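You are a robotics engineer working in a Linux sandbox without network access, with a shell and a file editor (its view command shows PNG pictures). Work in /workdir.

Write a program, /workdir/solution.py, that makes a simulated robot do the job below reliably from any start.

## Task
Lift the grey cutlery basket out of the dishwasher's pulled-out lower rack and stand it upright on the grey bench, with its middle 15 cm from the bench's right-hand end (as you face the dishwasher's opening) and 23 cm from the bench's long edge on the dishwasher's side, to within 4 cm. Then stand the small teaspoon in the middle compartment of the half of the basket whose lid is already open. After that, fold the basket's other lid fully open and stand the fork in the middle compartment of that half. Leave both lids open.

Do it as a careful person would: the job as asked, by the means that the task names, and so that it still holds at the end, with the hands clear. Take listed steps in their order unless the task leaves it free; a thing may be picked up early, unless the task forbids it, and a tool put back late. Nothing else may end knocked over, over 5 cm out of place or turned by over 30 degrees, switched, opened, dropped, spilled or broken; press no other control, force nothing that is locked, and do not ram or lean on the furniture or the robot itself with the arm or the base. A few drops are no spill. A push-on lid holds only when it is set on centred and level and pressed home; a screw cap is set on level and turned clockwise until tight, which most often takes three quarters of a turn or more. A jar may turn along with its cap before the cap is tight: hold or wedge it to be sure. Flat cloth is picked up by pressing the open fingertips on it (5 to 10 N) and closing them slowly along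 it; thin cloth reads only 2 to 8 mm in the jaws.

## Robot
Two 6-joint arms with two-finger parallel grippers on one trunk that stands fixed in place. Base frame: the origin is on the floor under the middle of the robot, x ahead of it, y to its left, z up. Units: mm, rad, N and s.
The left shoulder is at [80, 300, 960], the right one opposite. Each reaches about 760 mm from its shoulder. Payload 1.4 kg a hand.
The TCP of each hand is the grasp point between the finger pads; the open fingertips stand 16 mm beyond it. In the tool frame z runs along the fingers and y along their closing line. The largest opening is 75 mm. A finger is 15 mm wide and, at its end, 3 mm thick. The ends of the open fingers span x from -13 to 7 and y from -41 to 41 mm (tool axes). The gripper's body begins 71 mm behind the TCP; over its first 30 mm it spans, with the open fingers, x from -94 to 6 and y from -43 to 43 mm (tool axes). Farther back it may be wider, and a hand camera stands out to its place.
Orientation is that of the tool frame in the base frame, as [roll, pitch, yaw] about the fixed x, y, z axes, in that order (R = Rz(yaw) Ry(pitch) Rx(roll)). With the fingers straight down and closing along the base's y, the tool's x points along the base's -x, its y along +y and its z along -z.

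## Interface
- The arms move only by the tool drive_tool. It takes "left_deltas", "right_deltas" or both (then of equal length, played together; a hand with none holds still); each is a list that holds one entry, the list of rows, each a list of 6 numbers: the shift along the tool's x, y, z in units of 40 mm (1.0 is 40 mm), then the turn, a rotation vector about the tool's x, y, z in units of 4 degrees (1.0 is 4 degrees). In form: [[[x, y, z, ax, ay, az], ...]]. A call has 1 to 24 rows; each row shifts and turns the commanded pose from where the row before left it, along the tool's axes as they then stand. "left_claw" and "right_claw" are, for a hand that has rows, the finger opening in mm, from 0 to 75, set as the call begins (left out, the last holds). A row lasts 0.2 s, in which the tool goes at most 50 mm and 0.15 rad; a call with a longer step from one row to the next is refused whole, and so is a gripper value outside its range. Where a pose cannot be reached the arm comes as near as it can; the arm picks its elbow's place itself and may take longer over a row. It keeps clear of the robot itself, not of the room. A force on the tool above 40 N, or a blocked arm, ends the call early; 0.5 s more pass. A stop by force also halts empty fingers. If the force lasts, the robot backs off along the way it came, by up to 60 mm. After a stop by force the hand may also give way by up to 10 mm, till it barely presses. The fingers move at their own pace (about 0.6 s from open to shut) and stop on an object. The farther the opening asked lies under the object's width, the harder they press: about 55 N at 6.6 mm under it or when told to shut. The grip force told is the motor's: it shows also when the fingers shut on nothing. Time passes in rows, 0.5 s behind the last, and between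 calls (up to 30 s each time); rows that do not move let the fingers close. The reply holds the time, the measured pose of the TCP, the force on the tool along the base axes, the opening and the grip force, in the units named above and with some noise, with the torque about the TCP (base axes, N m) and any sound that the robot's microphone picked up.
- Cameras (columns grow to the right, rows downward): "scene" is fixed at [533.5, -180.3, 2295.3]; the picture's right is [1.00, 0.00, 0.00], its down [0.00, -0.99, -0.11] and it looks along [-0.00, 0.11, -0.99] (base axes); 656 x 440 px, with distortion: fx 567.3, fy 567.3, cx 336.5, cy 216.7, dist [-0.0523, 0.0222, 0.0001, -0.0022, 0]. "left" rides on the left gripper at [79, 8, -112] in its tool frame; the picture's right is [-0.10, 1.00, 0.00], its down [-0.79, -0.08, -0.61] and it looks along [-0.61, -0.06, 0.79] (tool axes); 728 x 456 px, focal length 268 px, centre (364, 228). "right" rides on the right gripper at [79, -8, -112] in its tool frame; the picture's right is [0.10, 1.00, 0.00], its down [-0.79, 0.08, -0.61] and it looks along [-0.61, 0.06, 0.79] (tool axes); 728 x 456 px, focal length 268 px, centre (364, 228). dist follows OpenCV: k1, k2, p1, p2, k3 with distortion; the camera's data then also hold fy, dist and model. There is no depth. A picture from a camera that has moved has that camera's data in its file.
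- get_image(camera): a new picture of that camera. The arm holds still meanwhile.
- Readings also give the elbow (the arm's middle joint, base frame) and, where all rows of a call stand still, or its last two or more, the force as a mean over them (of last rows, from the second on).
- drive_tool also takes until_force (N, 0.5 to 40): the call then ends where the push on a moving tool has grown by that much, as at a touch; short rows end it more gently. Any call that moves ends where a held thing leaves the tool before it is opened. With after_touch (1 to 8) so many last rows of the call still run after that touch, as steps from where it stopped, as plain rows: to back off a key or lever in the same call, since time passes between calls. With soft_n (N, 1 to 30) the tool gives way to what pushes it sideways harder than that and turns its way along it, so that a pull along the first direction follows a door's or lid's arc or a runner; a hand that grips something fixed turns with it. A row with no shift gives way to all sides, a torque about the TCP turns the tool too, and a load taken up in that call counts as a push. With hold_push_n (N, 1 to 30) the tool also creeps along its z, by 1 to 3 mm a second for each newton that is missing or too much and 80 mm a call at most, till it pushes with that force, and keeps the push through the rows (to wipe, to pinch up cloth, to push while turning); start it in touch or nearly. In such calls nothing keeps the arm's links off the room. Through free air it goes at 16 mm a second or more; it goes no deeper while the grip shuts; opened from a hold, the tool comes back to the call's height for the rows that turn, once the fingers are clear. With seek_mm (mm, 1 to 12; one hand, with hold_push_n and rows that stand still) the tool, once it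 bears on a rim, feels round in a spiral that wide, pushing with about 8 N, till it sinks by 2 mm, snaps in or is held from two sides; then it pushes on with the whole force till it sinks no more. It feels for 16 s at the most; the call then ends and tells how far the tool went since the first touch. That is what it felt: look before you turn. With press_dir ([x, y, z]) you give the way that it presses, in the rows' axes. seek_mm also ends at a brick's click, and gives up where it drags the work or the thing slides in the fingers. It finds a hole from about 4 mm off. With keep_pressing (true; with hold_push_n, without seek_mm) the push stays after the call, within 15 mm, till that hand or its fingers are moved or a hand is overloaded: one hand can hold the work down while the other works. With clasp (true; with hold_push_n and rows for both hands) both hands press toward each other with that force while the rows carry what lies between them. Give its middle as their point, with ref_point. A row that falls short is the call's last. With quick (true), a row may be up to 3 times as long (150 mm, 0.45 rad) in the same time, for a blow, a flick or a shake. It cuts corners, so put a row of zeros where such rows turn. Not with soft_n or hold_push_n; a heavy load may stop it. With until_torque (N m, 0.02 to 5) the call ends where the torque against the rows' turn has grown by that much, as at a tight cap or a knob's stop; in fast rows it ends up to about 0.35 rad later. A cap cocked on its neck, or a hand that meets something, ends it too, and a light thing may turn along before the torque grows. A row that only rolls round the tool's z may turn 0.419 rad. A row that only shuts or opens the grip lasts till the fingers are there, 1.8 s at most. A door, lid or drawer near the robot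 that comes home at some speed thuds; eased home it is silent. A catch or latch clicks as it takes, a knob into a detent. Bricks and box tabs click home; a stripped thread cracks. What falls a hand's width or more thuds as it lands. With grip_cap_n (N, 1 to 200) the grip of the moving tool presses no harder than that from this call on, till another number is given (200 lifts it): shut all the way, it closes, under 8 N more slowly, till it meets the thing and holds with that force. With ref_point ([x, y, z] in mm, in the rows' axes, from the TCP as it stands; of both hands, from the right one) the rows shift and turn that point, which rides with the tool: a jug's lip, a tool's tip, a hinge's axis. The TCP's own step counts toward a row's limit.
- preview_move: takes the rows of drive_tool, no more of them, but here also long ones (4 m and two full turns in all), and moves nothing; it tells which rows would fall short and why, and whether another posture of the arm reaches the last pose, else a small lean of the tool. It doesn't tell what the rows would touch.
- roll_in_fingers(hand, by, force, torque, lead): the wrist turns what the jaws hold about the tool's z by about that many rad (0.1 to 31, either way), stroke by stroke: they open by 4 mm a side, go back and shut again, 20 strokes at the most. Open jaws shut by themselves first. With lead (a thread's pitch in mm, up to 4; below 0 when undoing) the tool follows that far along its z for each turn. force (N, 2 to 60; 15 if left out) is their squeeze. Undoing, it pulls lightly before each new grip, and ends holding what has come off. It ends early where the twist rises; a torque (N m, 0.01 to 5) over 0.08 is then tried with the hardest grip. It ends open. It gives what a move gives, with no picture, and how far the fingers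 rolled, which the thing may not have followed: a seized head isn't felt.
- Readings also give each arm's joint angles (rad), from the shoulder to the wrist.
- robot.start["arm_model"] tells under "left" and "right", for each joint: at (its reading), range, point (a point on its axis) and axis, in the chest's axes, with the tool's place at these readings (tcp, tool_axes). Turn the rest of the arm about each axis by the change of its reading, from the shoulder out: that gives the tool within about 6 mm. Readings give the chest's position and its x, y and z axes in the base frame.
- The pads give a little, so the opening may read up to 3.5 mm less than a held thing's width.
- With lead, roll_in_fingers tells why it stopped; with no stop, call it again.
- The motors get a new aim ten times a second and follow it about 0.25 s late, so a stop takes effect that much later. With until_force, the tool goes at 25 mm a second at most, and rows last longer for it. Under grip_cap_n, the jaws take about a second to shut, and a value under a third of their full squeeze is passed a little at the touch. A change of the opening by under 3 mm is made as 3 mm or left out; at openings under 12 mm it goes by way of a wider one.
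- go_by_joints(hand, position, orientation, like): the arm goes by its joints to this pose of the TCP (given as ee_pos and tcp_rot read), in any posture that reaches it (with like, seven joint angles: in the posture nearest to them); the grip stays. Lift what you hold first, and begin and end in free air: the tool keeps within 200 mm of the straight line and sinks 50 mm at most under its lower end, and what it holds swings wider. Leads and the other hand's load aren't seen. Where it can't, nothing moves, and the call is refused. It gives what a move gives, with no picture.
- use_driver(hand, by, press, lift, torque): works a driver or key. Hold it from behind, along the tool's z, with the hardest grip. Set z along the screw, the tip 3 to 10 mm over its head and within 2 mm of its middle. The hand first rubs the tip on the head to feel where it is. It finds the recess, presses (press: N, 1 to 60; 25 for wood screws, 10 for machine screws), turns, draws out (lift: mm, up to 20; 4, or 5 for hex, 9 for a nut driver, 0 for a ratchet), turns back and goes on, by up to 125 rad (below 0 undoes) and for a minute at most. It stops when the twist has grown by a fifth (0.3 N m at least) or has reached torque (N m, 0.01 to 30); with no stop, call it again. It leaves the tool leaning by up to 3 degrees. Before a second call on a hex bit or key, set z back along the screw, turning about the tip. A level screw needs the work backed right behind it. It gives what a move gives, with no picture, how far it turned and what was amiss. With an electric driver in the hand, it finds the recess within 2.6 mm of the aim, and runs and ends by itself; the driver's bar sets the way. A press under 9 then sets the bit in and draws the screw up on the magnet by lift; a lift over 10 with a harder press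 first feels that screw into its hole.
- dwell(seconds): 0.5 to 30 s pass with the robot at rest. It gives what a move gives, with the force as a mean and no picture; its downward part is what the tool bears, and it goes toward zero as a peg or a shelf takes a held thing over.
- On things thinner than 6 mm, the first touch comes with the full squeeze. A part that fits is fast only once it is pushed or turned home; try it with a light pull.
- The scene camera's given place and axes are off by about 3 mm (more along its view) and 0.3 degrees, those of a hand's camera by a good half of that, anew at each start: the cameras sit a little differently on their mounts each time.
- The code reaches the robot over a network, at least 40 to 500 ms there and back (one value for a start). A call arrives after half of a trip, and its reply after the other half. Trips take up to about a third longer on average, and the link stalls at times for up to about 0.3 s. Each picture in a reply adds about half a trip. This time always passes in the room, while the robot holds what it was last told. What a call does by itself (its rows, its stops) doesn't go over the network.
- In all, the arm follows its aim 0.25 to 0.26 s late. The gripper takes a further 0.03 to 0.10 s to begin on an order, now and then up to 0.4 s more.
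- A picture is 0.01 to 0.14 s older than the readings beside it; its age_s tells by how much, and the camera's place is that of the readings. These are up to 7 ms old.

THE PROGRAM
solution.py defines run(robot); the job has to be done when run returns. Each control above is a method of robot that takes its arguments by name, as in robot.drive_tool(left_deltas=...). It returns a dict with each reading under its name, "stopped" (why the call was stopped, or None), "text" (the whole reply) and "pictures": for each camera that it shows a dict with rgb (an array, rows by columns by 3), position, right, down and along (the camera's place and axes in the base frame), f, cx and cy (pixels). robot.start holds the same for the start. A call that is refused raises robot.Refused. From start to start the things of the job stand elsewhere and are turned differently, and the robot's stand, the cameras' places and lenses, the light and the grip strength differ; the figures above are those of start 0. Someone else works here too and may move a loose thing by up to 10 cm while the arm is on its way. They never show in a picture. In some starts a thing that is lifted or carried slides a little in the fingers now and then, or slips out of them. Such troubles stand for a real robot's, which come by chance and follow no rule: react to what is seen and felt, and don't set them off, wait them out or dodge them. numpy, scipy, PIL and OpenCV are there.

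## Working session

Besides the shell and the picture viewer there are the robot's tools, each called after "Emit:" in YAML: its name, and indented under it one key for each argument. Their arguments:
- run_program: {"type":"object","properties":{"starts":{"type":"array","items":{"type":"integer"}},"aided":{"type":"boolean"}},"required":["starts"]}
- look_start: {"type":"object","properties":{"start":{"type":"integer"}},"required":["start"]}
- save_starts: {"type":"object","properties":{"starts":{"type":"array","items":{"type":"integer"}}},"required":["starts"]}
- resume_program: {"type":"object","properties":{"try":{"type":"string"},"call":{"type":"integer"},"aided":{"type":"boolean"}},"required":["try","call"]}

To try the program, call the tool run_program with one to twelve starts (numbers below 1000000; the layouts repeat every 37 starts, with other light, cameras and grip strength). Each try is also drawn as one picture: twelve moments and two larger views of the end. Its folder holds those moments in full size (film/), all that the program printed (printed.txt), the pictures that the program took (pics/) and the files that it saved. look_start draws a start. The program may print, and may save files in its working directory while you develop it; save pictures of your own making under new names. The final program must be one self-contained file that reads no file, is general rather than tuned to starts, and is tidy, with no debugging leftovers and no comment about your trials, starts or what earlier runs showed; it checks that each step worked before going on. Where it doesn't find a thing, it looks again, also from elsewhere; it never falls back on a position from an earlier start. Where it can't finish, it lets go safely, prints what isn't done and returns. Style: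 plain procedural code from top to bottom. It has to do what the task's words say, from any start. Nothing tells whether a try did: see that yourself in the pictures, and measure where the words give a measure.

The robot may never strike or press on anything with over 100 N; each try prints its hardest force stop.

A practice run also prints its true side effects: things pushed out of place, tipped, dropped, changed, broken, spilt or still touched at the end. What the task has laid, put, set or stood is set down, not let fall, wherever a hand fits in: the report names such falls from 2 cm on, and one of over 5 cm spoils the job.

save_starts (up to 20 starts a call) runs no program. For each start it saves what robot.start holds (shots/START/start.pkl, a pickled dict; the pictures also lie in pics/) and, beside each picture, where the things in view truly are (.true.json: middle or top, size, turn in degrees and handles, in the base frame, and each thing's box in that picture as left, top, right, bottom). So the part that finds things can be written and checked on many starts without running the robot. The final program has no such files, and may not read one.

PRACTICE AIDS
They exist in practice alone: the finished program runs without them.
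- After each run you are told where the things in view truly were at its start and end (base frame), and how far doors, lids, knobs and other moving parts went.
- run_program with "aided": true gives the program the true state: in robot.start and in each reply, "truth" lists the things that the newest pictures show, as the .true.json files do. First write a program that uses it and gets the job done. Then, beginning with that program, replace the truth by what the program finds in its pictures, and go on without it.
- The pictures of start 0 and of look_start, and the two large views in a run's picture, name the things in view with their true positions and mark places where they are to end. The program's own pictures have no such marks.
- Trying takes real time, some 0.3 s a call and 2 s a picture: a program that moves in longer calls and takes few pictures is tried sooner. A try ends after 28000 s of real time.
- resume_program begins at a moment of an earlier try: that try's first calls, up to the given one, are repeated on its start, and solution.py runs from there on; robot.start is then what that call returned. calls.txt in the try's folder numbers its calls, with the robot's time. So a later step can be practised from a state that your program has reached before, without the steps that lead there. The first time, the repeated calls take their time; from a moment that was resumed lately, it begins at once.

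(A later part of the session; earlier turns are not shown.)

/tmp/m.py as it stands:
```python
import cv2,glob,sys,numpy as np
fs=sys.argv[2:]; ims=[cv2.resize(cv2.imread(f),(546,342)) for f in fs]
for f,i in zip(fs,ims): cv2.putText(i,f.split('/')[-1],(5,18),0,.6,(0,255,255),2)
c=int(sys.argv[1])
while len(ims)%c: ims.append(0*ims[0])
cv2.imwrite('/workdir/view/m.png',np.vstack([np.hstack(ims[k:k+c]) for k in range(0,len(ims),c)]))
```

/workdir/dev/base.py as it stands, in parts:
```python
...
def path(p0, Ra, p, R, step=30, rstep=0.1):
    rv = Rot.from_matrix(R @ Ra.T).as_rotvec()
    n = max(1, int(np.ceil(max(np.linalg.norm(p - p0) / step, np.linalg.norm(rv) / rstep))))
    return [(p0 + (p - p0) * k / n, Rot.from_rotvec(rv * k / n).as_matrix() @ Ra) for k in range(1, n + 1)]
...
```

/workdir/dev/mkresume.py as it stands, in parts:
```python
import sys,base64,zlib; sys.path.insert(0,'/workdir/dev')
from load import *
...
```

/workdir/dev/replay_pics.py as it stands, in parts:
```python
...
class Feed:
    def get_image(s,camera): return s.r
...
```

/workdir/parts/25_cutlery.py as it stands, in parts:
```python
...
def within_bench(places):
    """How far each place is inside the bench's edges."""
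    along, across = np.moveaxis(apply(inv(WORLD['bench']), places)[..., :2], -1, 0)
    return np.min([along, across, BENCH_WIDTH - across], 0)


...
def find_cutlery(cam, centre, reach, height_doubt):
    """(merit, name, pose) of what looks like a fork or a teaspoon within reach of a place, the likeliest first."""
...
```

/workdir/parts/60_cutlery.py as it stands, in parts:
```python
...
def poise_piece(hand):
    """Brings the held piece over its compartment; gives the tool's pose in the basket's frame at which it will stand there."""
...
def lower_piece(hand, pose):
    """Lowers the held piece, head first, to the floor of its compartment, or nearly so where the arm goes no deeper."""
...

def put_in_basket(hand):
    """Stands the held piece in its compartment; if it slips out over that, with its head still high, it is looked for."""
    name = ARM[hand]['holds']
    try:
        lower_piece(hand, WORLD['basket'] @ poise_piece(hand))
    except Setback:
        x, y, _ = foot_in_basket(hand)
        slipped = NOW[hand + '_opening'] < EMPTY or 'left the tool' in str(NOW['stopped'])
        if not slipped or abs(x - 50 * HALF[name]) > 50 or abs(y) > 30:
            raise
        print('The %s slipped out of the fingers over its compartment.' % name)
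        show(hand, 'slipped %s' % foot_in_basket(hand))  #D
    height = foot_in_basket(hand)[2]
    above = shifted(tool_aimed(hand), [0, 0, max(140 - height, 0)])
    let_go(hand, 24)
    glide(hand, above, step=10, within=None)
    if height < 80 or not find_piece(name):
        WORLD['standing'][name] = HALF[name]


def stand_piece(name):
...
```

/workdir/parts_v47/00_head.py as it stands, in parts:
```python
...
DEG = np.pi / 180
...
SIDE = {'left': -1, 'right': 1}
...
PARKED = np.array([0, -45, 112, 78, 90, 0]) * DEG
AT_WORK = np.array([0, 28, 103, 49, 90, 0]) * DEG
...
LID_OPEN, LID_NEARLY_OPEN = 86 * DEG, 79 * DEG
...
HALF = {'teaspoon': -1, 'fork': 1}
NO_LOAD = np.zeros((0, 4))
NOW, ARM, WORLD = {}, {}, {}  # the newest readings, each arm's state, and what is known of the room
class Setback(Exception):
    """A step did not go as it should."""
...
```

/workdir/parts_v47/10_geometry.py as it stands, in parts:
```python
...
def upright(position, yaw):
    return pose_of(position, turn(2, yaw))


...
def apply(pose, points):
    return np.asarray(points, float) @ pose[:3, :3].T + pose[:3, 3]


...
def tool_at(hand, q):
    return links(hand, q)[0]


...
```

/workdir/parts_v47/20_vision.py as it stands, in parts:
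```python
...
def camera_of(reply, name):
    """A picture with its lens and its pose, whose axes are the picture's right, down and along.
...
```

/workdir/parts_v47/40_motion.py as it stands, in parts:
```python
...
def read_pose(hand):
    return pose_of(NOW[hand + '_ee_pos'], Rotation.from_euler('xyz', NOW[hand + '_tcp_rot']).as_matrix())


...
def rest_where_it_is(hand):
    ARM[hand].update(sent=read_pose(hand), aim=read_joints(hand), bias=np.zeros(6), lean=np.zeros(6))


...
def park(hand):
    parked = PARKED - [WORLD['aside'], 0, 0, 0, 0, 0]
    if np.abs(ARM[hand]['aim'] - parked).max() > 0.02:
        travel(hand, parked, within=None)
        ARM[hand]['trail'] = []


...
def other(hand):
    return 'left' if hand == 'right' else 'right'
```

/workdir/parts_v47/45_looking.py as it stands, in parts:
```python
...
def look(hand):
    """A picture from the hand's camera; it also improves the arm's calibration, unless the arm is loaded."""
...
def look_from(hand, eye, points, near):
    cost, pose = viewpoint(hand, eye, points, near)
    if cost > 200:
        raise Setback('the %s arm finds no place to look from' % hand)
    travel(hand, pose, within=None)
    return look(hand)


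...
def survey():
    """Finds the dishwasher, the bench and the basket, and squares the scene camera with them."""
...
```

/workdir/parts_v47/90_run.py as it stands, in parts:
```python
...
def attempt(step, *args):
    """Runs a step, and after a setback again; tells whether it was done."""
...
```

View /workdir/view/m.png

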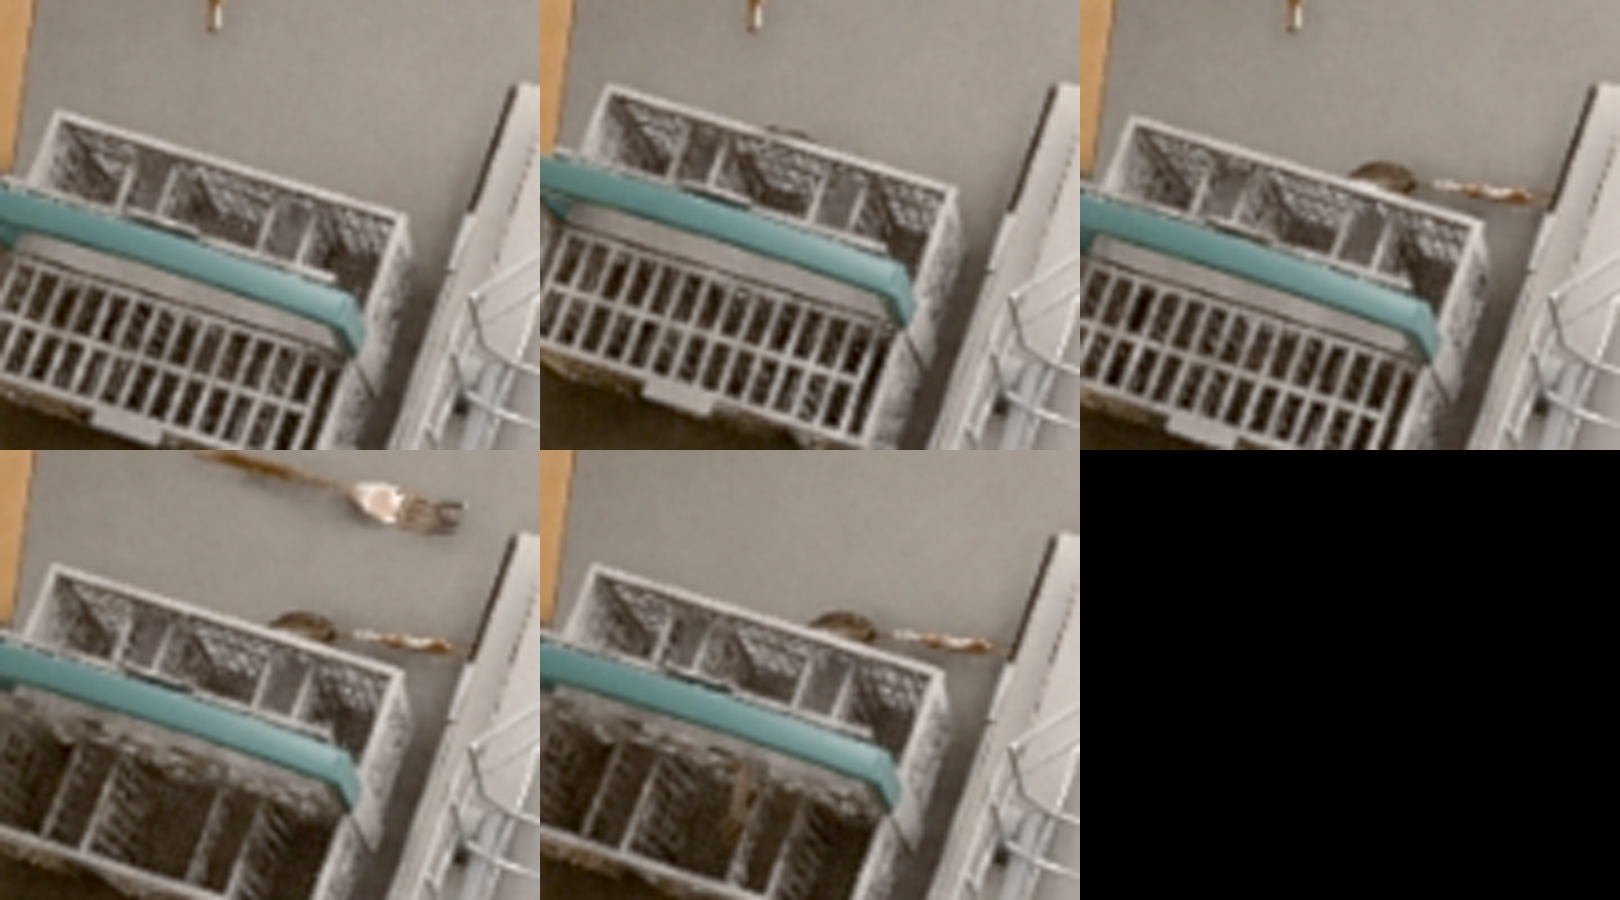

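```bash
cd /workdir; grep get_image runs/049_start2014/calls.txt | awk '{printf "%s(%s) ",$1,$2}'; echo; ls runs/049_start2014/pics | grep png | tr '\n' ' '; echo; ls runs/049_start2014/film; cat parts/45_looking*
```

```text
3(6.3) 4(8.4) 5(8.9) 6(9.5) 8(21.0) 10(29.6) 12(42.0) 14(50.1) 17(69.7) 25(82.5) 35(94.7) 53(126.3) 55(132.5) 65(157.8) 68(161.3) 86(190.0) 87(190.9) 89(196.5) 91(202.8) 94(216.3) 98(224.2) 111(239.1) 132(270.2) 135(279.1) 139(287.6) 152(302.5) 155(310.5) 157(313.3) 161(317.6) 183(348.4) 185(354.2) 188(363.5) 207(390.8) 209(395.1) 213(405.3) 222(425.4) 224(429.7) 226(434.4) 229(449.0) 233(459.3) 244(472.0) 260(497.6) 264(512.2) 268(522.3) 281(537.5) 284(548.7) 288(555.3) 291(558.7) 308(583.9) 310(587.8) 312(592.5) 314(598.3) 316(604.9) 
000_left.png 000_right.png 000_scene.png 004_scene.png 005_left.png 006_right.png 007_scene.png 010_left.png 013_scene.png 016_left.png 019_scene.png 024_left.png 034_left.png 046_left.png 068_right.png 071_right.png 083_scene.png 086_scene.png 107_scene.png 108_scene.png 110_left.png 113_scene.png 117_left.png 121_left.png 135_left.png 158_scene.png 161_left.png 166_left.png 180_left.png 183_left.png 185_left.png 190_left.png 213_scene.png 215_right.png 218_right.png 239_scene.png 241_right.png 245_right.png 255_scene.png 257_right.png 259_scene.png 262_left.png 267_left.png 278_left.png 295_scene.png 299_right.png 303_right.png 317_right.png 320_right.png 325_right.png 328_right.png 346_scene.png 348_right.png 350_scene.png 352_left.png 354_scene.png 
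00_0s.png
01_30s.png
02_76s.png
03_112s.png
04_161s.png
05_202s.png
06_270s.png
07_367s.png
08_458s.png
09_525s.png
10_584s.png
11_605s.png
# ---------------------------------------------------------------- looking

def calibrate(hand):
    """Fits the offsets of the arm's joints to all that its camera has seen of the room's edges."""
    arm = ARM[hand]
    q, seen, weight = (np.array(column) for column in zip(*arm['sightings']))

    def misfit(offset):
        twist = spin_vector(seen @ tool_at(hand, q + offset)[:, :3, :3].transpose(0, 2, 1))
        stray = tool_at(hand, AT_WORK + offset)[:3, 3] - tool_at(hand, AT_WORK)[:3, 3]
        return np.r_[(weight @ twist[..., None]).ravel(), offset / OFFSET_SPREAD, stray / 6]
    arm['offset'] = least_squares(misfit, arm['offset'], loss='soft_l1', f_scale=1.5).x


def look(hand):
    """A picture from the hand's camera; it also improves the arm's calibration, unless the arm is loaded."""
    arm = ARM[hand]
    cam = camera_of(WORLD['robot'].get_image(camera=hand), hand)
    read = cam['pose'] @ inv(arm['mount'])
    q = joints_for(hand, read)
    hide_hand(cam, read, NOW[hand + '_opening'])
    cam['pose'] = true_tool(hand, q) @ arm['mount']
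    if not len(arm['load']):
        twist, doubt = camera_twist(cam, room_yaws())
        weight = inv(np.linalg.cholesky(doubt + np.eye(3) * (0.25 * DEG) ** 2))
        arm['sightings'].append((q, spin(twist) @ true_tool(hand, q)[:3, :3], weight))
        calibrate(hand)
    cam['pose'] = true_tool(hand, q) @ arm['mount']
    return cam


def room_yaws():
    return [heading(WORLD[name][:, 0]) for name in ('washer', 'bench')]


def viewpoint(hand, eye, points, near):
    """The cost and the tool's pose for a picture of the points from about the given place, in a posture like the near one."""
    mount, random, count = ARM[hand]['mount'], np.random.default_rng(len(ARM[hand]['sightings']) + WORLD['setbacks']), 6000
    eyes = eye + random.normal(size=(count, 3)) * random.uniform(10, 90, (count, 1))
    way = unit(points.mean(0) - eyes)
    rot = pointing(heading(way.T), -np.arcsin(way[:, 2]), random.uniform(-np.pi, np.pi, count)) @ turn(1, random.uniform(0.1, 0.4, count))
    poses = pose_of(eyes - rot @ mount[:3, 3], rot)
    x, y, z = np.moveaxis((points - eyes[:, None]) @ rot @ mount[:3, :3], -1, 0)
    outside = np.maximum(np.maximum(np.abs(x / z) - 1.1, np.abs(y / z + 0.47) - 0.3), 0).max(1)
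    q, stray = joints_to_reach(hand, poses), norm(eyes - eye, axis=1) / 70
    unlike = np.nan_to_num(norm(q - (near if np.isfinite(near).all() else AT_WORK), axis=1))
    cost = stray + stray ** 2 / 2 + unlike + 50 * outside + 200 * (joint_room(q) < 4 * DEG)
    likely = np.argsort(cost)[:500]
    room = ease(hand, poses[likely, None], obstacles(hand), ARM[hand]['claw'], ARM[hand]['load'])
    cost = cost[likely] + np.maximum(35 - room, 0) / 6 + 200 * (room < 15)
    return cost.min(), poses[likely[cost.argmin()]]


def look_from(hand, eye, points, near):
    cost, pose = viewpoint(hand, eye, points, near)
    if cost > 200:
        raise Setback('the %s arm finds no place to look from' % hand)
    travel(hand, pose, within=None)
    return look(hand)


def scene_picture():
    cam = camera_of(WORLD['robot'].get_image(camera='scene'), 'scene')
    cam['pose'] = WORLD.setdefault('scene camera', cam['pose'])
    return cam


def look_from_above():
    """A picture from the scene camera, with both arms out of the way."""
    for hand in SIDE:
        park(hand)
    return scene_picture()


def survey():
    """Finds the dishwasher, the bench and the basket, and squares the scene camera with them."""
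    for _ in range(3):
        cam = look_from_above()
        for squared in (False, True):
            found = find_dishwasher(cam)
            bench = find_bench(cam, found[0]) if found else None
            if bench is None:
                break
            WORLD.update(washer=found[0], basket=found[1], bench=bench)
            if squared:
                return
            cam['pose'][:3, :3] = spin(camera_twist(cam, room_yaws())[0]) @ cam['pose'][:3, :3]
    raise Setback('the dishwasher, the basket or the bench is not in sight')


def spot_basket(cam):
    """Takes the basket's place from the scene camera's picture; tells whether it showed it."""
    for floor in (BENCH_TOP, RACK_FLOOR):
        for handle in teal_bars(cam, HANDLE, floor):
            basket = fit_basket(cam, facing(handle, 0, WORLD['basket'][:3, 0]), FROM_ABOVE) if floor_under(handle[:3, 3]) == floor else None
            if basket is not None:
                WORLD['basket'] = upright(basket[:3, 3], heading(basket[:, 0]))
                return True
    return False


def floor_under(place):
    """The height at which a basket would stand at the place: in the lower rack or on the open bench, else None."""
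    x, y, _ = apply(inv(WORLD['washer']), place)
    if abs(x) < 300 and y < 138:
        return RACK_FLOOR if -400 < y < -40 else None
    return BENCH_TOP if within_bench(place) > 0 else None


def find_basket():
    """Finds the basket from above, in the rack or on the bench; if it does not show, the arms are parked differently."""
    for _ in range(4):
        if spot_basket(look_from_above()):
            return
        WORLD['aside'] = 65 * DEG - WORLD['aside']
    raise Setback('the basket is not to be seen standing anywhere')


def handle_in_view(hand, poses):
    """Whether the hand's camera has most of the basket's handle broadside before it from each of the tool poses."""
    basket = inv(poses @ ARM[hand]['mount']) @ WORLD['basket']
    points = apply_each(basket, HANDLE)
    x, y, z = np.moveaxis(points, -1, 0)
    broadside = np.abs(np.sum(unit(points[:, 6]) * basket[:, :3, 1], 1)) < 0.7
    return broadside & (((np.abs(x) < 1.25 * z) & (-0.78 * z < y) & (y < -0.05 * z)).mean(1) > 0.68)


def confirm_basket(cam, again=False):
    """Takes the basket's pose from a hand's picture; where it is not in its place, sees from above where it is and gives the step up.

    A picture that follows on a fresh measurement has to agree more closely, and counts half.
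    """
    found = fit_basket(cam, WORLD['basket'], [14, 14, 10, 0.004, 0.004, 0.02])
    print('basket seen', None if found is None else (found - WORLD['basket'])[:3, 3], np.array(getattr(fit_basket, 'info', [0])[:3]) * [100, 100, 1])  #D
    if found is None or norm((found - WORLD['basket'])[:2, 3]) > (min(22 + WORLD['setbacks'], 35) if again else 35):
        spot_basket(scene_picture())
        raise Setback('the %s hand does not see the basket where it was' % cam['name'])
    change = (found - WORLD['basket'])[:3, 3]
    WORLD['basket'] = shifted(found, -change / 2 * (again and norm(change) < 20))


def side_view(half):
    """A place from which to look at one half of the basket, and the points that should be in the picture."""
    points = [(x, y, z) for x, z in ((0, 215), (half * 75, 128)) for y in (-115, 115)]
    eye = np.array([(200, 0, 300), (240, 50, 260), (180, -50, 370)])[WORLD['setbacks'] % 3] * [half, 1, 1]
    return apply(WORLD['basket'], eye), apply(WORLD['basket'], points)


def measure_basket(hand, pose, half=None):
    """Measures the basket from the side of one half, with the camera of a hand that is bound for the pose; gives the picture."""
    near = joints_to_reach(hand, pose)
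    half = half or min((1, -1), key=lambda side: viewpoint(hand, *side_view(side), near)[0])
    cam = look_from(hand, *side_view(half), near)
    confirm_basket(cam)
    return cam


def measure_lid(hand, pose, half):
    """Like measure_basket; notes the angle of that half's lid."""
    cam = measure_basket(hand, pose, half)
    angle, fit = lid_angle(cam, WORLD['basket'], half)
    print('lid', half, angle / DEG, fit, apply(inv(WORLD['basket']), cam['pose'][:3, 3]))  #D
    if fit < 0.3:
        raise Setback('the lid is not to be seen clearly')
    WORLD['lids'][half] = min(angle, LID_OPEN) * (angle > 5 * DEG)


def sight_lid(hand, half):
    """Corrects the basket's place by a close look at one of its lids; gives the correction.

    A lid that should be in plain view and is not means that the basket may have been moved.
    """
    cam, lid = look(hand), hinge(WORLD['basket'], half, WORLD['lids'][half])
    shift = lid_shift(cam, lid)
    print('eye over lid', apply(inv(lid), cam['pose'][:3, 3]))  #D
    if shift is None:
        if apply(inv(lid), cam['pose'][:3, 3])[2] > 40 and WORLD['setbacks'] < 2:
            raise Setback('the lid is not where it was')
        shift = np.zeros(3)
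    WORLD['basket'] = shifted(WORLD['basket'], shift)
    return shift


def is_open(half):
    return WORLD['lids'][half] > LID_NEARLY_OPEN


def find_piece(name):
    """Looks for the piece on the bench, first from above, then from nearby with a hand's camera; tells whether it is there."""
    def leads(finds, least):
        known = [pose[:3, 3] for kind, pose in WORLD['lying'].items() if kind != name]
        return [pose[:3, 3] for merit, kind, pose in sorted(finds, key=lambda find: -find[0] - 0.2 * (find[1] == name))
                if merit > least and all(norm(pose[:3, 3] - place) > 35 for place in known)]

    places, tried = leads(find_cutlery(look_from_above(), np.array([330, 0]), 520, 0.1), 0.11)[:3], []
    places += list(apply(WORLD['bench'], [(x, y, 0) for y in (450, 620, 260, 80) for x in (90, 320)]))
    while places and len(tried) < 16:
        place = places.pop(0)
        if sum(norm(place - before) < 40 for before in tried) > 1:
            continue
        tried.append(place)
        hand = 'left' if place[1] > -60 else 'right'
        park(other(hand))
        square = place + np.array([(-115, 0, 0), (115, 0, 0), (0, -115, 0), (0, 115, 0)])
        try:
            finds = find_cutlery(look_from(hand, place + [0, 0, 300], square, AT_WORK), place, 200, 6)
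        except Setback:
            continue
        seen = {kind: pose for merit, kind, pose in finds[::-1] if merit > 0.26}
        WORLD['lying'].update({kind: pose for kind, pose in seen.items() if kind == name or kind in missing_pieces()})
        print('find', name, place, [(kind, round(merit, 2), pose[:2, 3].round()) for merit, kind, pose in finds if merit > 0.08])  #D
        if name in seen:
            return True
        places = leads(finds, 0.2)[:1] + places + leads(finds, 0.11)[:1]
    return False


def missing_pieces():
    return [name for name in CUTLERY if name not in WORLD['lying'] and name not in WORLD['standing']]


def find_missing_pieces():
    for name in CUTLERY:
        if name in missing_pieces():
            find_piece(name)
```

```bash
cd /workdir; cat parts/25_cutlery*; cat dev/replay_pics.py
```

```text
# ---------------------------------------------------------------- finding the cutlery

def outline_of(name, overturned=False):
    """Points all round a piece of cutlery, in its own frame, and their outward normals."""
    shape = CUTLERY[name].copy()
    if overturned:
        bow = shape[:, 2] - np.interp(shape[:, 0], shape[[0, -1], 0], shape[[0, -1], 2])
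        shape[:, 2] = bow.max() - bow + 1.5
    loop = np.vstack([shape, shape[::-1] * [1, -1, 1], shape[:1]])
    run = np.r_[0, np.cumsum(norm(np.diff(loop, axis=0), axis=1))]
    places = np.arange(0, run[-1], 2.5)
    points, ahead = (np.stack([np.interp(places + more, run, column) for column in loop.T], 1) for more in (0, 0.1))
    return points, unit((ahead - points)[:, [1, 0, 2]] * [-1, 1, 0])


def likely_outlines(name):
    """The piece's outline as it lies face up, and after a setback, which may have turned it over, also face down."""
    return [outline_of(name)] + ([outline_of(name, overturned=True)] if WORLD['setbacks'] else [])


def outline_strength(cam, points, normals, poses, width):
    """For each pose, how well the picture has an edge all along the outline and a calm surface beyond."""
    edge, beside = (project(cam, apply_each(poses, spots)) for spots in (points, points + width * normals))
    inside, outside, beyond = (sample(cam['light'], edge + out * (beside - edge)) for out in (-1, 1, 3))
    shading = outside - beyond
    signs = np.nan_to_num(np.tanh(norm(inside - outside - 0.8 * shading, axis=2)) - np.tanh(norm(shading, axis=2)))
    headward = points[:, 0] > np.percentile(points[:, 0], 58)
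    parts = np.array([np.average(signs, 1, 1e-6 + (1 + 3 * normals[:, 0] ** 2) * (side * points[:, 1] > 0) * end)
                      for side in (1, -1) for end in (headward, ~headward)])
    return parts.mean(0) - 0.7 * parts.std(0)


def fit_outline(cam, points, normals, pose, spread):
    """The pose near a guess at which the outline fits best, and its strength; spread is in the pose's axes."""
    pixel = norm(pose[:3, 3] - cam['pose'][:3, 3]) / cam['lens'][0, 0]
    random, middle, deviation = np.random.default_rng(0), np.zeros(6), np.diag(spread)
    for width in np.geomspace(max(2.6, pixel), np.clip(2 * pixel, 1, max(1.65, pixel)), 9):
        tries = middle + random.normal(size=(400, 6)) @ deviation
        strength = outline_strength(cam, points, normals, pose @ pose_of(tries[:, :3], spin(tries[:, 3:])), width)
        best = tries[np.argsort(0.002 * np.square(tries / spread).sum(1) - strength)[:30]]
        middle, deviation = best.mean(0), np.linalg.cholesky(np.cov(best.T) + np.diag(np.square(spread)) * 1e-4).T
    pose = pose @ pose_of(middle[:3], spin(middle[3:]))
    return pose, outline_strength(cam, points, normals, pose[None], width)[0]


def track_piece(cam, name, pose, pivot, spread):
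    """Like fit_outline, for as much of a piece as is in view; spread is about a pivot in the piece's frame."""
    fits = []
    for points, normals in likely_outlines(name):
        seen = in_view(cam, project(cam, apply(pose, points + 5 * normals))) & in_view(cam, project(cam, apply(pose, points + [6, 0, 0])))
        if seen.sum() < 30:
            return pose, 0
        fits.append(fit_outline(cam, points[seen] - pivot, normals[seen], pose @ pose_of(pivot), spread))
    found, strength = max(fits, key=lambda fit: fit[1])
    return found @ pose_of(-pivot), strength


def within_bench(places):
    """How far each place is inside the bench's edges."""
    along, across = np.moveaxis(apply(inv(WORLD['bench']), places)[..., :2], -1, 0)
    return np.min([along, across, BENCH_WIDTH - across], 0)


def bare_bench(cam, places):
    """Whether each place is on the bench top and not hidden from the camera by the robot, the dishwasher or the basket."""
    eye, bare = cam['pose'][:3, 3], within_bench(places) > 2
    inverses, sizes = around_basket(cam['name'], 'bench', *CUTLERY)
    body, size = box(WORLD['basket'], (-90, 90), (-120, 120), (0, 135))
    for inverse, size in zip([*inverses, inv(body)], [*sizes, size]):
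        size, start, way = size + 8, apply(inverse, eye), (places[::3, ::3] - eye) @ inverse[:3, :3].T + 1e-6
        enter, leave = np.sort([(-size - start) / way, (size - start) / way], 0)
        passes = np.maximum(enter.max(-1), 0) > np.minimum(leave.min(-1), 1)
        bare &= np.kron(passes, np.ones((3, 3), bool))[:len(places), :len(places)]
    return bare


def find_cutlery(cam, centre, reach, height_doubt):
    """(merit, name, pose) of what looks like a fork or a teaspoon within reach of a place, the likeliest first."""
    step = 2.0
    span = np.arange(-reach - 120, reach + 120, step)
    places = np.stack([*np.meshgrid(span + centre[0], span + centre[1]), np.full((len(span), len(span)), BENCH_TOP)], -1)
    view = sample(cam['light'], project(cam, places + [0, 0, 7]))
    known = np.isfinite(view).all(2) & bare_bench(cam, places)
    if not known.any():
        return []
    view[~known] = np.median(view[known], 0)
    ground = cv2.medianBlur(np.uint8(np.clip(view * 36, 0, 255)), 25) / 36
    odd = np.float32(np.tanh(norm(view - ground, axis=2) / 0.8) * known)
    allowed = known & (norm(places[..., :2] - centre[:2], axis=2) < reach) & (within_bench(places) > 20)
    finds = []
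    for name in CUTLERY:
        matches, tried = [], []
        for yaw in np.arange(0, 360, 4) * DEG:
            body = np.zeros((115, 115), np.uint8)
            cv2.fillPoly(body, [np.int32(((outline_of(name)[0] @ turn(2, yaw).T)[:, :2] / step + 57) * 16)], 1, shift=4)
            ring = cv2.dilate(body, np.ones((11, 11))) - cv2.dilate(body, np.ones((3, 3)))
            score = cv2.filter2D(odd, -1, np.float32(body / body.sum() - 1.5 * ring / ring.sum())) * allowed
            matches.append((score.max(), places.reshape(-1, 3)[score.argmax()], yaw))
        for score, place, yaw in sorted(matches, key=lambda match: -match[0]):
            if len(tried) < 6 and score > 0.08 and all(norm(place - p) > 40 or abs(np.cos(yaw - y)) < 0.9 for p, y in tried):
                tried.append((place, yaw))
                for way in (yaw, yaw + np.pi):
                    pose, strength = max((fit_outline(cam, *outline, upright(place, way), [8, 3, height_doubt, 1e-3, 1e-3, 0.05])
                                          for outline in likely_outlines(name)), key=lambda fit: fit[1])
                    finds.append((strength * (1.15 if name == 'fork' else 1), name, pose))
                    if strength < 0.03:
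                        break
    distinct = []
    for find in sorted(finds, key=lambda find: -find[0]):
        if all((np.abs(apply(inv(pose), find[2][:3, 3])[:2]) > [90, 20]).any() for _, _, pose in distinct):
            distinct.append(find)
    return distinct
"""Replays the pictures of an unlogged run."""
from load import *
from PIL import Image
def pics(run):
    for f in sorted(glob.glob(f'/workdir/runs/{run}/pics/*.png')):
        n,name=f.split('/')[-1][:-4].split('_')
        if int(n): yield int(n),name,{'pictures':{name:dict(json.load(open(f[:-4]+'.json')),rgb=np.array(Image.open(f).convert('RGB')))}}
class Feed:
    def get_image(s,camera): return s.r
def begin(start):
    st=pickle.load(open(f'/workdir/shots/{start}/start.pkl','rb')); NOW.update(st); F=Feed()
    WORLD.update(robot=F,aside=0,lying={},standing={},lids={1:0,-1:LID_OPEN},setbacks=0)
    for h in SIDE:
        ARM[h]={'offset':np.zeros(6),'sightings':[],'mount':inv(read_pose(h))@camera_of(st,h)['pose'],'claw':75,'holds':None,'load':NO_LOAD,'trail':[]}
        T=tool_at(h,PARKED); NOW[h+'_ee_pos']=T[:3,3]; NOW[h+'_tcp_rot']=Rotation.from_matrix(T[:3,:3]).as_euler('xyz'); rest_where_it_is(h)
    return F
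```

```bash
cd /workdir; sed -n 155,184p runs/049_start2014/calls.txt; cat > solution.py <<'E'
def run(robot):
    s = robot.start
    print({k: v for k, v in s.items() if k.startswith('left') })
    for c in ('left', 'scene'):
        robot.get_image(camera=c)
E
```

```text
155 310.5 s get_image
156 313.0 s drive_tool
157 313.3 s get_image
158 315.2 s drive_tool
159 316.2 s drive_tool
160 317.3 s drive_tool
161 317.6 s get_image
162 319.2 s drive_tool
163 320.2 s drive_tool
164 321.9 s drive_tool
165 322.9 s drive_tool
166 323.9 s drive_tool
167 324.9 s drive_tool
168 326.1 s drive_tool
169 327.7 s drive_tool
170 329.4 s drive_tool
171 330.4 s drive_tool
172 331.4 s drive_tool
173 332.4 s drive_tool
174 333.4 s drive_tool
175 334.4 s drive_tool
176 335.5 s drive_tool
177 336.5 s drive_tool
178 337.5 s drive_tool
179 338.8 s drive_tool
180 340.4 s drive_tool
181 343.4 s drive_tool
182 348.1 s drive_tool
183 348.4 s get_image
184 353.9 s drive_tool
```

Emit:
resume_program:
  try: "049_start2014"
  call: 174

```text
start 2014: the program ran to its end; ended at 335 s after 2 calls; force stops 0; side effects: teaspoon is still touched; picture: runs/051_start2014/film.png
truly, at the start (base frame, mm): cutlery basket middle [746.0, -286.0, 946.0], turned 165.0 degrees; loading bench top [1050.0, 35.0, 710.0], turned -180.0 degrees; teaspoon middle [463.0, 281.0, 717.0], turned 61.0 degrees; right basket lid middle [699.0, -274.0, 965.0], turned to -0.0 degrees (shut 0.0, open 86.0); fork middle [405.0, 75.0, 721.0], turned -169.0 degrees; steel dishwasher lower rack middle [760.0, -342.0, 880.0], slid to 525.0 (shut 0.0, open 525.0); left basket lid middle [760.0, -290.0, 1001.0], turned to 86.0 degrees (shut 0.0, open 86.0); steel dishwasher door middle [767.0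, -316.0, 764.0], turned to 90.0 degrees (shut 0.0, open 90.0)
truly, at the end (base frame, mm): cutlery basket middle [386.0, -68.0, 819.0], turned -105.0 degrees; loading bench top [1050.0, 35.0, 710.0], turned -180.0 degrees; teaspoon middle [402.0, 17.0, 831.0], turned 80.0 degrees; right basket lid middle [373.0, -115.0, 838.0], turned to -0.0 degrees (shut 0.0, open 86.0); fork middle [356.0, 222.0, 721.0], turned 90.0 degrees; basket middle right well top [376.0, -106.0, 713.0], turned -105.0 degrees; left basket lid middle [389.0, -54.0, 874.0], turned to 85.9 degrees (shut 0.0, open 86.0); steel dishwasher tablet cover middle [803.0, -72.0, 814.0], slid to 66.0 (shut 0.0, open 66.0)
truly, parts that move: right basket lid turns from 0 (shut) to 86 (open) degrees: -0 at the start, -0 to -0 on the way, -0 at the end; steel dishwasher lower rack slides from 0 (shut) to 525 (open) mm: 525 at the start, 525 to 525 on the way, 525 at the end; left basket lid turns from 0 (shut) to 86 (open) degrees: 86 at the start, 85.5 to 86 on the way, 85.9 at the end; steel dishwasher door turns from 0 (shut) to 90 (open) degrees: 90 at the start, 90 to 90 on the way, 90 at the end; steel dishwasher tablet cover slides from 0 (shut) to 66 (open) mm: 66 at the start, 66 to 66 on the way, 66 at the end; steel dishwasher cover release key slides from 0 (shut) to 2 (open) mm: -0 at the start, -0 to -0 on the way, -0 at the end
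{'left_ee_pos': [401.1, -28.1, 869.2], 'left_tcp_rot': [2.663, 0.969, 1.018], 'left_force': [0.8, 2.1, 4.3], 'left_wrist_torque': [0.11, 0.08, 0.02], 'left_opening': 7.8, 'left_gripper_force': 53.8, 'left_joint angles': [0.562, 0.454, 0.0, 2.014, -0.075, 0.756, -0.97], 'left_elbow': [175.1, 228.1, 1197.0], "left joints allow a turn about the tool's z of": [1.047, -3.142]}
```

```bash
cd /workdir; cp solution.py dev/probe.py; cp final_v48.py solution.py; cmp solution.py final_v48.py && echo restored; cat dev/probe.py | head; ls runs/051_start2014 runs/051_start2014/pics runs/051_start2014/film
```

```text
restored
def run(robot):
    s = robot.start
    print({k: v for k, v in s.items() if k.startswith('left') })
    for c in ('left', 'scene'):
        robot.get_image(camera=c)
runs/051_start2014:
calls.txt
film
film.png
pics
printed.txt
solution.py

runs/051_start2014/film:
00_0s.png
01_29s.png
02_64s.png
03_81s.png
04_100s.png
05_122s.png
06_150s.png
07_177s.png
08_216s.png
09_259s.png
10_309s.png
11_335s.png

runs/051_start2014/pics:
207_left.json
207_left.png
208_scene.json
208_scene.png
```

View /workdir/runs/051_start2014/film.png

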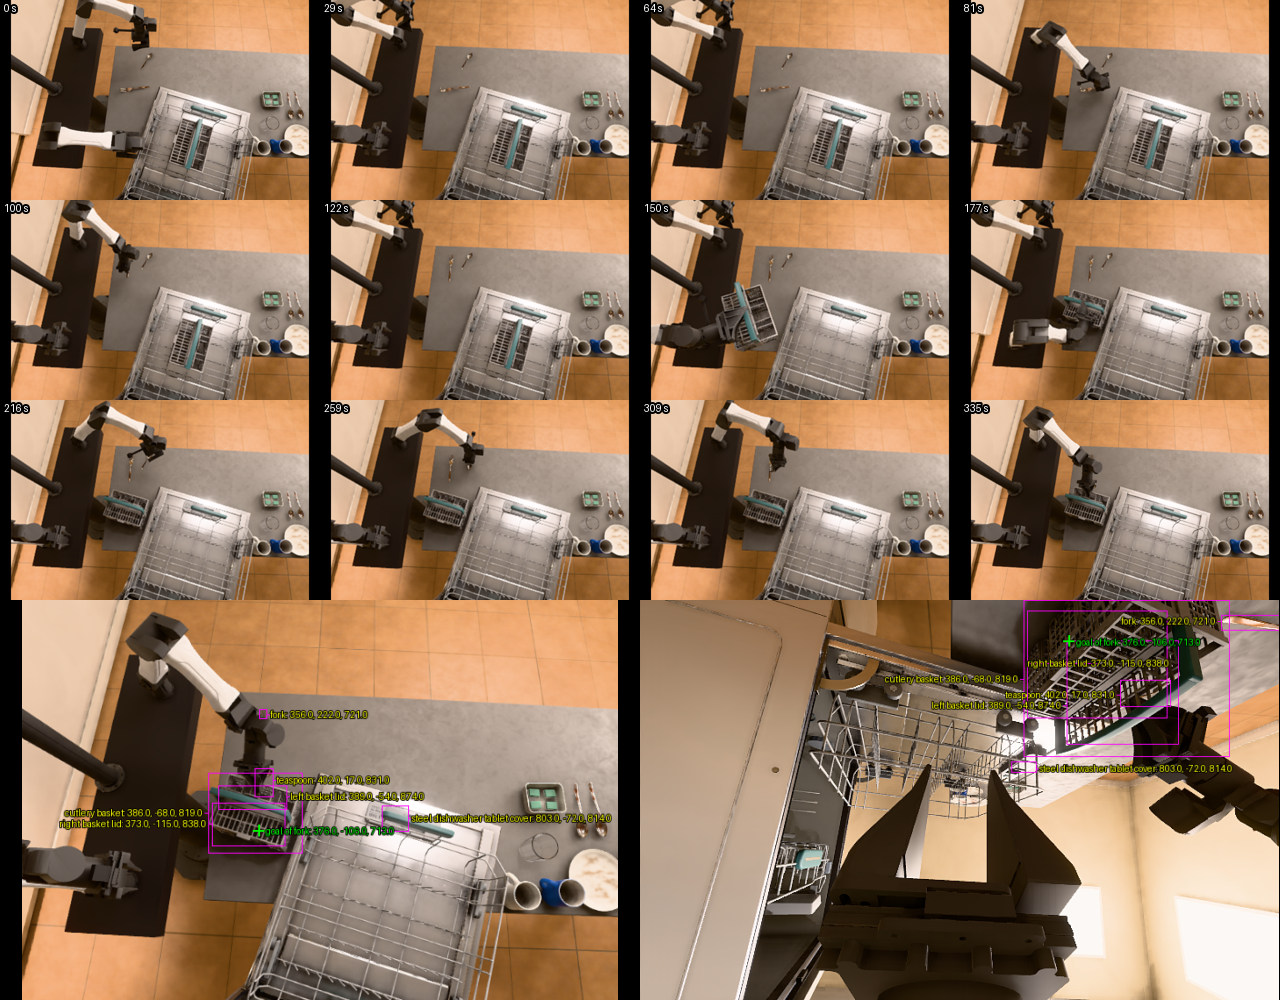

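```bash
cd /workdir; for d in $(ls -d runs/0*_start* | awk -F_ '!s[$1]++'); do echo -n "$d: "; grep -h "poise_piece(hand)" $d/solution.py 2>/dev/null | grep -v "^def" | tr -s ' ' | tr '\n' '|'; echo; done | tail -32; grep -n "WORLD\['[a-z ]*'\] @ [a-z_]*(" parts/* | cut -c1-190; grep -h -B1 -A8 "^standing" runs/048_*/printed.txt | cut -c1-170 | head -40
```

```text
runs/008_start21: 
runs/009_start21: 
runs/010_start21: 
runs/011_start21: 
runs/012_start1: 
runs/013_start21: 
runs/014_start21: 
runs/015_start21: 
runs/016_start0: 
runs/017_start0: 
runs/018_start0: 
runs/019_start13:  within_basket = poise_piece(hand)|
runs/020_start53:  within_basket = poise_piece(hand)|
runs/021_start0:  within_basket = poise_piece(hand)|
runs/022_start22: 
runs/023_start22:  within_basket = poise_piece(hand)|
runs/024_start17:  within_basket = poise_piece(hand)|
runs/025_start37:  within_basket = poise_piece(hand)|
runs/026_start37:  within_basket = poise_piece(hand)|
runs/027_start37:  within_basket = poise_piece(hand)|
runs/028_start37:  within_basket = poise_piece(hand)|
runs/029_start38:  within_basket = poise_piece(hand)|
runs/040_start1045:  within_basket = poise_piece(hand)|
runs/041_start1078:  within_basket = poise_piece(hand)|
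runs/042_start1011:  within_basket = poise_piece(hand)|
runs/043_start1011:  within_basket = poise_piece(hand)|
runs/044_start3000:  within_basket = poise_piece(hand)|
runs/045_start3002:  lower_piece(hand, WORLD['basket'] @ poise_piece(hand))|
runs/046_start3010:  lower_piece(hand, WORLD['basket'] @ poise_piece(hand))|
runs/047_start2000:  lower_piece(hand, WORLD['basket'] @ poise_piece(hand))|
runs/049_start2012:  lower_piece(hand, WORLD['basket'] @ poise_piece(hand))|
runs/051_start2014: 
parts/50_basket.py:94:    others = WORLD['bench'] @ upright(np.c_[x, y, 0 * x], yaw)
parts/60_cutlery.py:58:        poses = WORLD['basket'] @ pose_of(tries[:, 3:] * [HALF[name], 1, 1] - rot @ head_of(name), rot) @ grip
parts/60_cutlery.py:168:    places = WORLD['bench'] @ upright(np.c_[x, y, 0 * x], yaw)
parts/60_cutlery.py:317:        lower_piece(hand, WORLD['basket'] @ poise_piece(hand))grep: runs/048_*/printed.txt: No such file or directory
```

```bash
cd /workdir; python3 /tmp/m.py 2 runs/049_start2014/pics/190_left.png runs/051_start2014/pics/207_left.png runs/049_start2014/pics/352_left.png runs/049_start2014/pics/348_right.png; cat parts/55_lids* | sed -n '/^def open_lid/,$p'; sed -n '/^def place_basket/,$p' parts/50_basket*
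```

```text
def open_lid(half):
    """Sees to it that the lid of the half stands fully open."""
    for _ in range(6):
        place_basket()
        if is_open(half):
            (_, pose), hand = min(((viewpoint(hand, *side_view(half), AT_WORK), hand) for hand in SIDE), key=lambda option: option[0][0])
            measure_lid(hand, pose, half)
            if is_open(half):
                return
        else:
            sweep_lid(half)
    raise Setback('the lid is not fully open')
def place_basket():
    """Sees to it that the basket stands at its goal."""
    for _ in range(6):
        find_basket()
        print('basket off by', (WORLD['basket'][:3, 3] - basket_goal()))  #D
        if WORLD['basket'][2, 3] > BENCH_TOP + 40:
            WORLD['stand'] = supposing({'lying': {}}, plan_stand)
            if WORLD['setbacks']:
                find_missing_pieces()
            hand, grip, stand = plan_carry()
            for name in list(WORLD['lying']):
                make_room(name, upright(stand[:3, 3], heading(stand[:, 0])))
            take_basket(hand, grip)
            set_basket_down(hand, stand)
        elif stands_well():
            return
        else:
            shift_basket()
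    raise Setback('the basket does not stand at its place')
```

View /workdir/view/m.png

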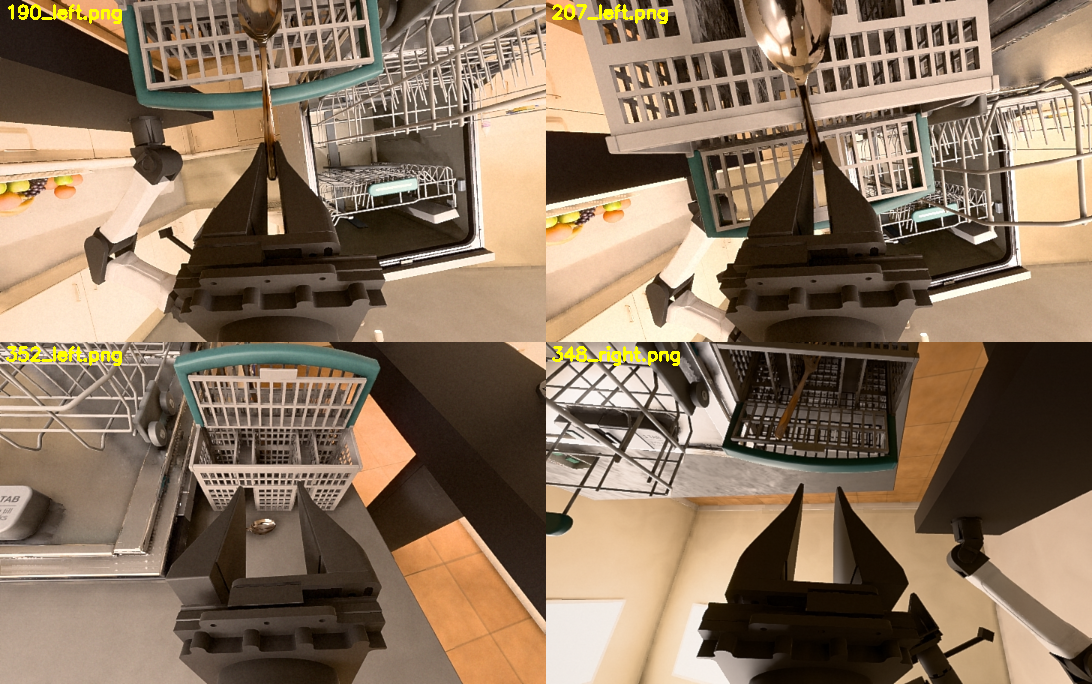

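```bash
cd /workdir; export OMP_NUM_THREADS=1 OPENBLAS_NUM_THREADS=1; cp -r parts parts_v48; cat > /tmp/e.py <<'E'
import sys;sys.path.insert(0,'/workdir/dev');from ed import *
sub('60',"""        lower_piece(hand, WORLD['basket'] @ poise_piece(hand))
""","""        within_basket = poise_piece(hand)
        lower_piece(hand, WORLD['basket'] @ within_basket)
""")
sub('45',"""        hand = 'left' if place[1] > -60 else 'right'
        park(other(hand))
        square = place + np.array([(-115, 0, 0), (115, 0, 0), (0, -115, 0), (0, 115, 0)])
        try:
            finds = find_cutlery(look_from(hand, place + [0, 0, 300], square, AT_WORK), place, 200, 6)
        except Setback:
            continue
""","""        finds = cutlery_near(place, 200)
""")
sub('45',"""def find_piece(name):
""","""def cutlery_near(place, reach):
    \"\"\"Like find_cutlery, with a hand's camera over the place; it finds nothing if the hand cannot get there.\"\"\"
    hand = 'left' if place[1] > -60 else 'right'
    park(other(hand))
    square = place + np.array([(-115, 0, 0), (115, 0, 0), (0, -115, 0), (0, 115, 0)])
    try:
        return find_cutlery(look_from(hand, place + [0, 0, 300], square, AT_WORK), place, reach, 6)
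    except Setback:
        return []


def find_piece(name):
""")
sub('60',"""def put_in_basket(hand):
""","""def check_beside_basket(name):
    \"\"\"Looks whether the piece has gone down outside the basket's wall, where the bench feels like the compartment's floor.\"\"\"
    place = apply(WORLD['basket'], [150 * HALF[name], 0, 0])
    if within_bench(place) < -30:
        return
    for merit, kind, pose in cutlery_near(place, 110):
        print('beside', kind, round(merit, 2), apply(inv(WORLD['basket']), pose[:3, 3]))  #D
        if kind == name and merit > 0.3 and all(norm((pose - known)[:3, 3]) > 70 for known in WORLD['lying'].values()):
            WORLD['lying'][name] = pose
            del WORLD['standing'][name]
            raise Setback('the %s lies beside the basket' % name)


def put_in_basket(hand):
""")
sub('60',"""        WORLD['standing'][name] = HALF[name]
""","""        WORLD['standing'][name] = HALF[name]
        check_beside_basket(name)
""")
E
python3 /tmp/e.py; cat dev/mk.sh dev/final.sh; grep -n "lying'\]" parts/40_motion* parts/30_planning*; sh dev/mk.sh; cat >> solution.py <<'E'


def run(robot):
    import pickle, glob, json
    from PIL import Image
    class Feed:
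        def get_image(s, camera): return s.r
    F = Feed(); st = pickle.load(open('/workdir/shots/2014/start.pkl', 'rb')); NOW.update(st)
    WORLD.update(robot=F, aside=0, lying={}, standing={}, lids={1: 0, -1: LID_OPEN}, setbacks=0)
    for h in SIDE:
        ARM[h] = {'offset': np.zeros(6), 'sightings': [], 'mount': inv(read_pose(h)) @ camera_of(st, h)['pose'], 'claw': 75, 'holds': None, 'load': NO_LOAD, 'trail': []}
        T = tool_at(h, PARKED); NOW[h + '_ee_pos'] = T[:3, 3]; NOW[h + '_tcp_rot'] = Rotation.from_matrix(T[:3, :3]).as_euler('xyz'); rest_where_it_is(h)
    for f in sorted(glob.glob('/workdir/runs/049_start2014/pics/*.png')):
        n, name = f.split('/')[-1][:-4].split('_'); n = int(n)
        if not 0 < n < 170 or n in (46, 135): continue
        F.r = {'pictures': {name: dict(json.load(open(f[:-4] + '.json')), rgb=np.array(Image.open(f).convert('RGB')))}}
        if name == 'scene':
            if 'bench' not in WORLD: survey()
        else: look(name)
    NOW.update(robot.start); WORLD['robot'] = robot
    for h in SIDE: ARM[h]['trail'] = []; rest_where_it_is(h)
    WORLD['basket'] = upright(np.array([382.9, -92., 710.]), -105 * DEG); WORLD['stand'] = WORLD['basket']
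    WORLD['lying']['fork'] = upright(np.array([356., 222., 710.]), 90 * DEG)
    WORLD['standing']['teaspoon'] = -1; WORLD['lid in doubt'] = 'teaspoon'
    attempt(check_beside_basket, 'teaspoon') if False else None
    try: check_beside_basket('teaspoon')
    except Setback as e: print('Setback', e)
    print(WORLD['standing'], list(WORLD['lying']))
E
cp solution.py dev/probe2.py
```

```text
#!/bin/bash
# mk.sh [extra files]: development build
cd /workdir; python3 - "$@" <<'P'
import glob,sys
open('solution.py','w').write('\n\n\n'.join(open(f).read().strip('\n') for f in sorted(glob.glob('parts/[0-9]*.py'))+sys.argv[1:]+['dev/log_tail.py'])+'\n')
P
python3 -m py_compile solution.py
#!/bin/bash
cd /workdir; python3 - <<'P'
import glob
parts=[''.join(l for l in open(f) if not l.rstrip().endswith('#D')).strip('\n') for f in sorted(glob.glob('parts/[0-9]*.py'))]
open('solution.py','w').write('\n\n\n'.join(parts)+'\n')
P
python3 -m py_compile solution.py
parts/30_planning.py:47:    for name, pose in WORLD['lying'].items():
```

Emit:
resume_program:
  try: "049_start2014"
  call: 182

```text
start 2014: the program ran to its end; ended at 357 s after 2 calls; force stops 0; side effects: none; picture: runs/052_start2014/film.png
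truly, at the start (base frame, mm): cutlery basket middle [746.0, -286.0, 946.0], turned 165.0 degrees; loading bench top [1050.0, 35.0, 710.0], turned -180.0 degrees; teaspoon middle [463.0, 281.0, 717.0], turned 61.0 degrees; right basket lid middle [699.0, -274.0, 965.0], turned to -0.0 degrees (shut 0.0, open 86.0); fork middle [405.0, 75.0, 721.0], turned -169.0 degrees; steel dishwasher lower rack middle [760.0, -342.0, 880.0], slid to 525.0 (shut 0.0, open 525.0); left basket lid middle [760.0, -290.0, 1001.0], turned to 86.0 degrees (shut 0.0, open 86.0); steel dishwasher door middle [767.0, -316.0, 764.0], turned to 90.0 degrees (shut 0.0, open 90.0)
truly, at the end (base frame, mm): cutlery basket middle [386.0, -68.0, 819.0], turned -105.0 degrees; loading bench top [1050.0, 35.0, 710.0], turned -180.0 degrees; teaspoon middle [405.0, 28.0, 779.0], turned 88.0 degrees; right basket lid middle [373.0, -115.0, 838.0], turned to -0.0 degrees (shut 0.0, open 86.0); fork middle [356.0, 222.0, 721.0], turned 90.0 degrees; basket middle right well top [376.0, -106.0, 713.0], turned -105.0 degrees; left basket lid middle [389.0, -54.0, 874.0], turned to 86.0 degrees (shut 0.0, open 86.0); steel dishwasher tablet cover middle [803.0, -72.0, 814.0], slid to 66.0 (shut 0.0, open 66.0)
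truly, parts that move: right basket lid turns from 0 (shut) to 86 (open) degrees: -0 at the start, -0 to -0 on the way, -0 at the end; steel dishwasher lower rack slides from 0 (shut) to 525 (open) mm: 525 at the start, 525 to 525 on the way, 525 at the end; left basket lid turns from 0 (shut) to 86 (open) degrees: 86 at the start, 85.9 to 86 on the way, 86 at the end; steel dishwasher door turns from 0 (shut) to 90 (open) degrees: 90 at the start, 90 to 90 on the way, 90 at the end; steel dishwasher tablet cover slides from 0 (shut) to 66 (open) mm: 66 at the start, 66 to 66 on the way, 66 at the end
beside fork 0.22 [-165.1  -76.9   -1.5]
beside fork 0.14 [-103.5  -82.8   -6.3]
beside fork 0.14 [-108.5   36.1   -2. ]
beside fork 0.12 [-150.4  -44.    -2.8]
beside teaspoon 0.04 [-130.7   21.    -1.5]
beside teaspoon 0.03 [-159.4  107.9    0.2]
{'teaspoon': -1} ['fork']
```

```bash
cd /workdir; cp final_v48.py solution.py
```

```text
(no output)
```

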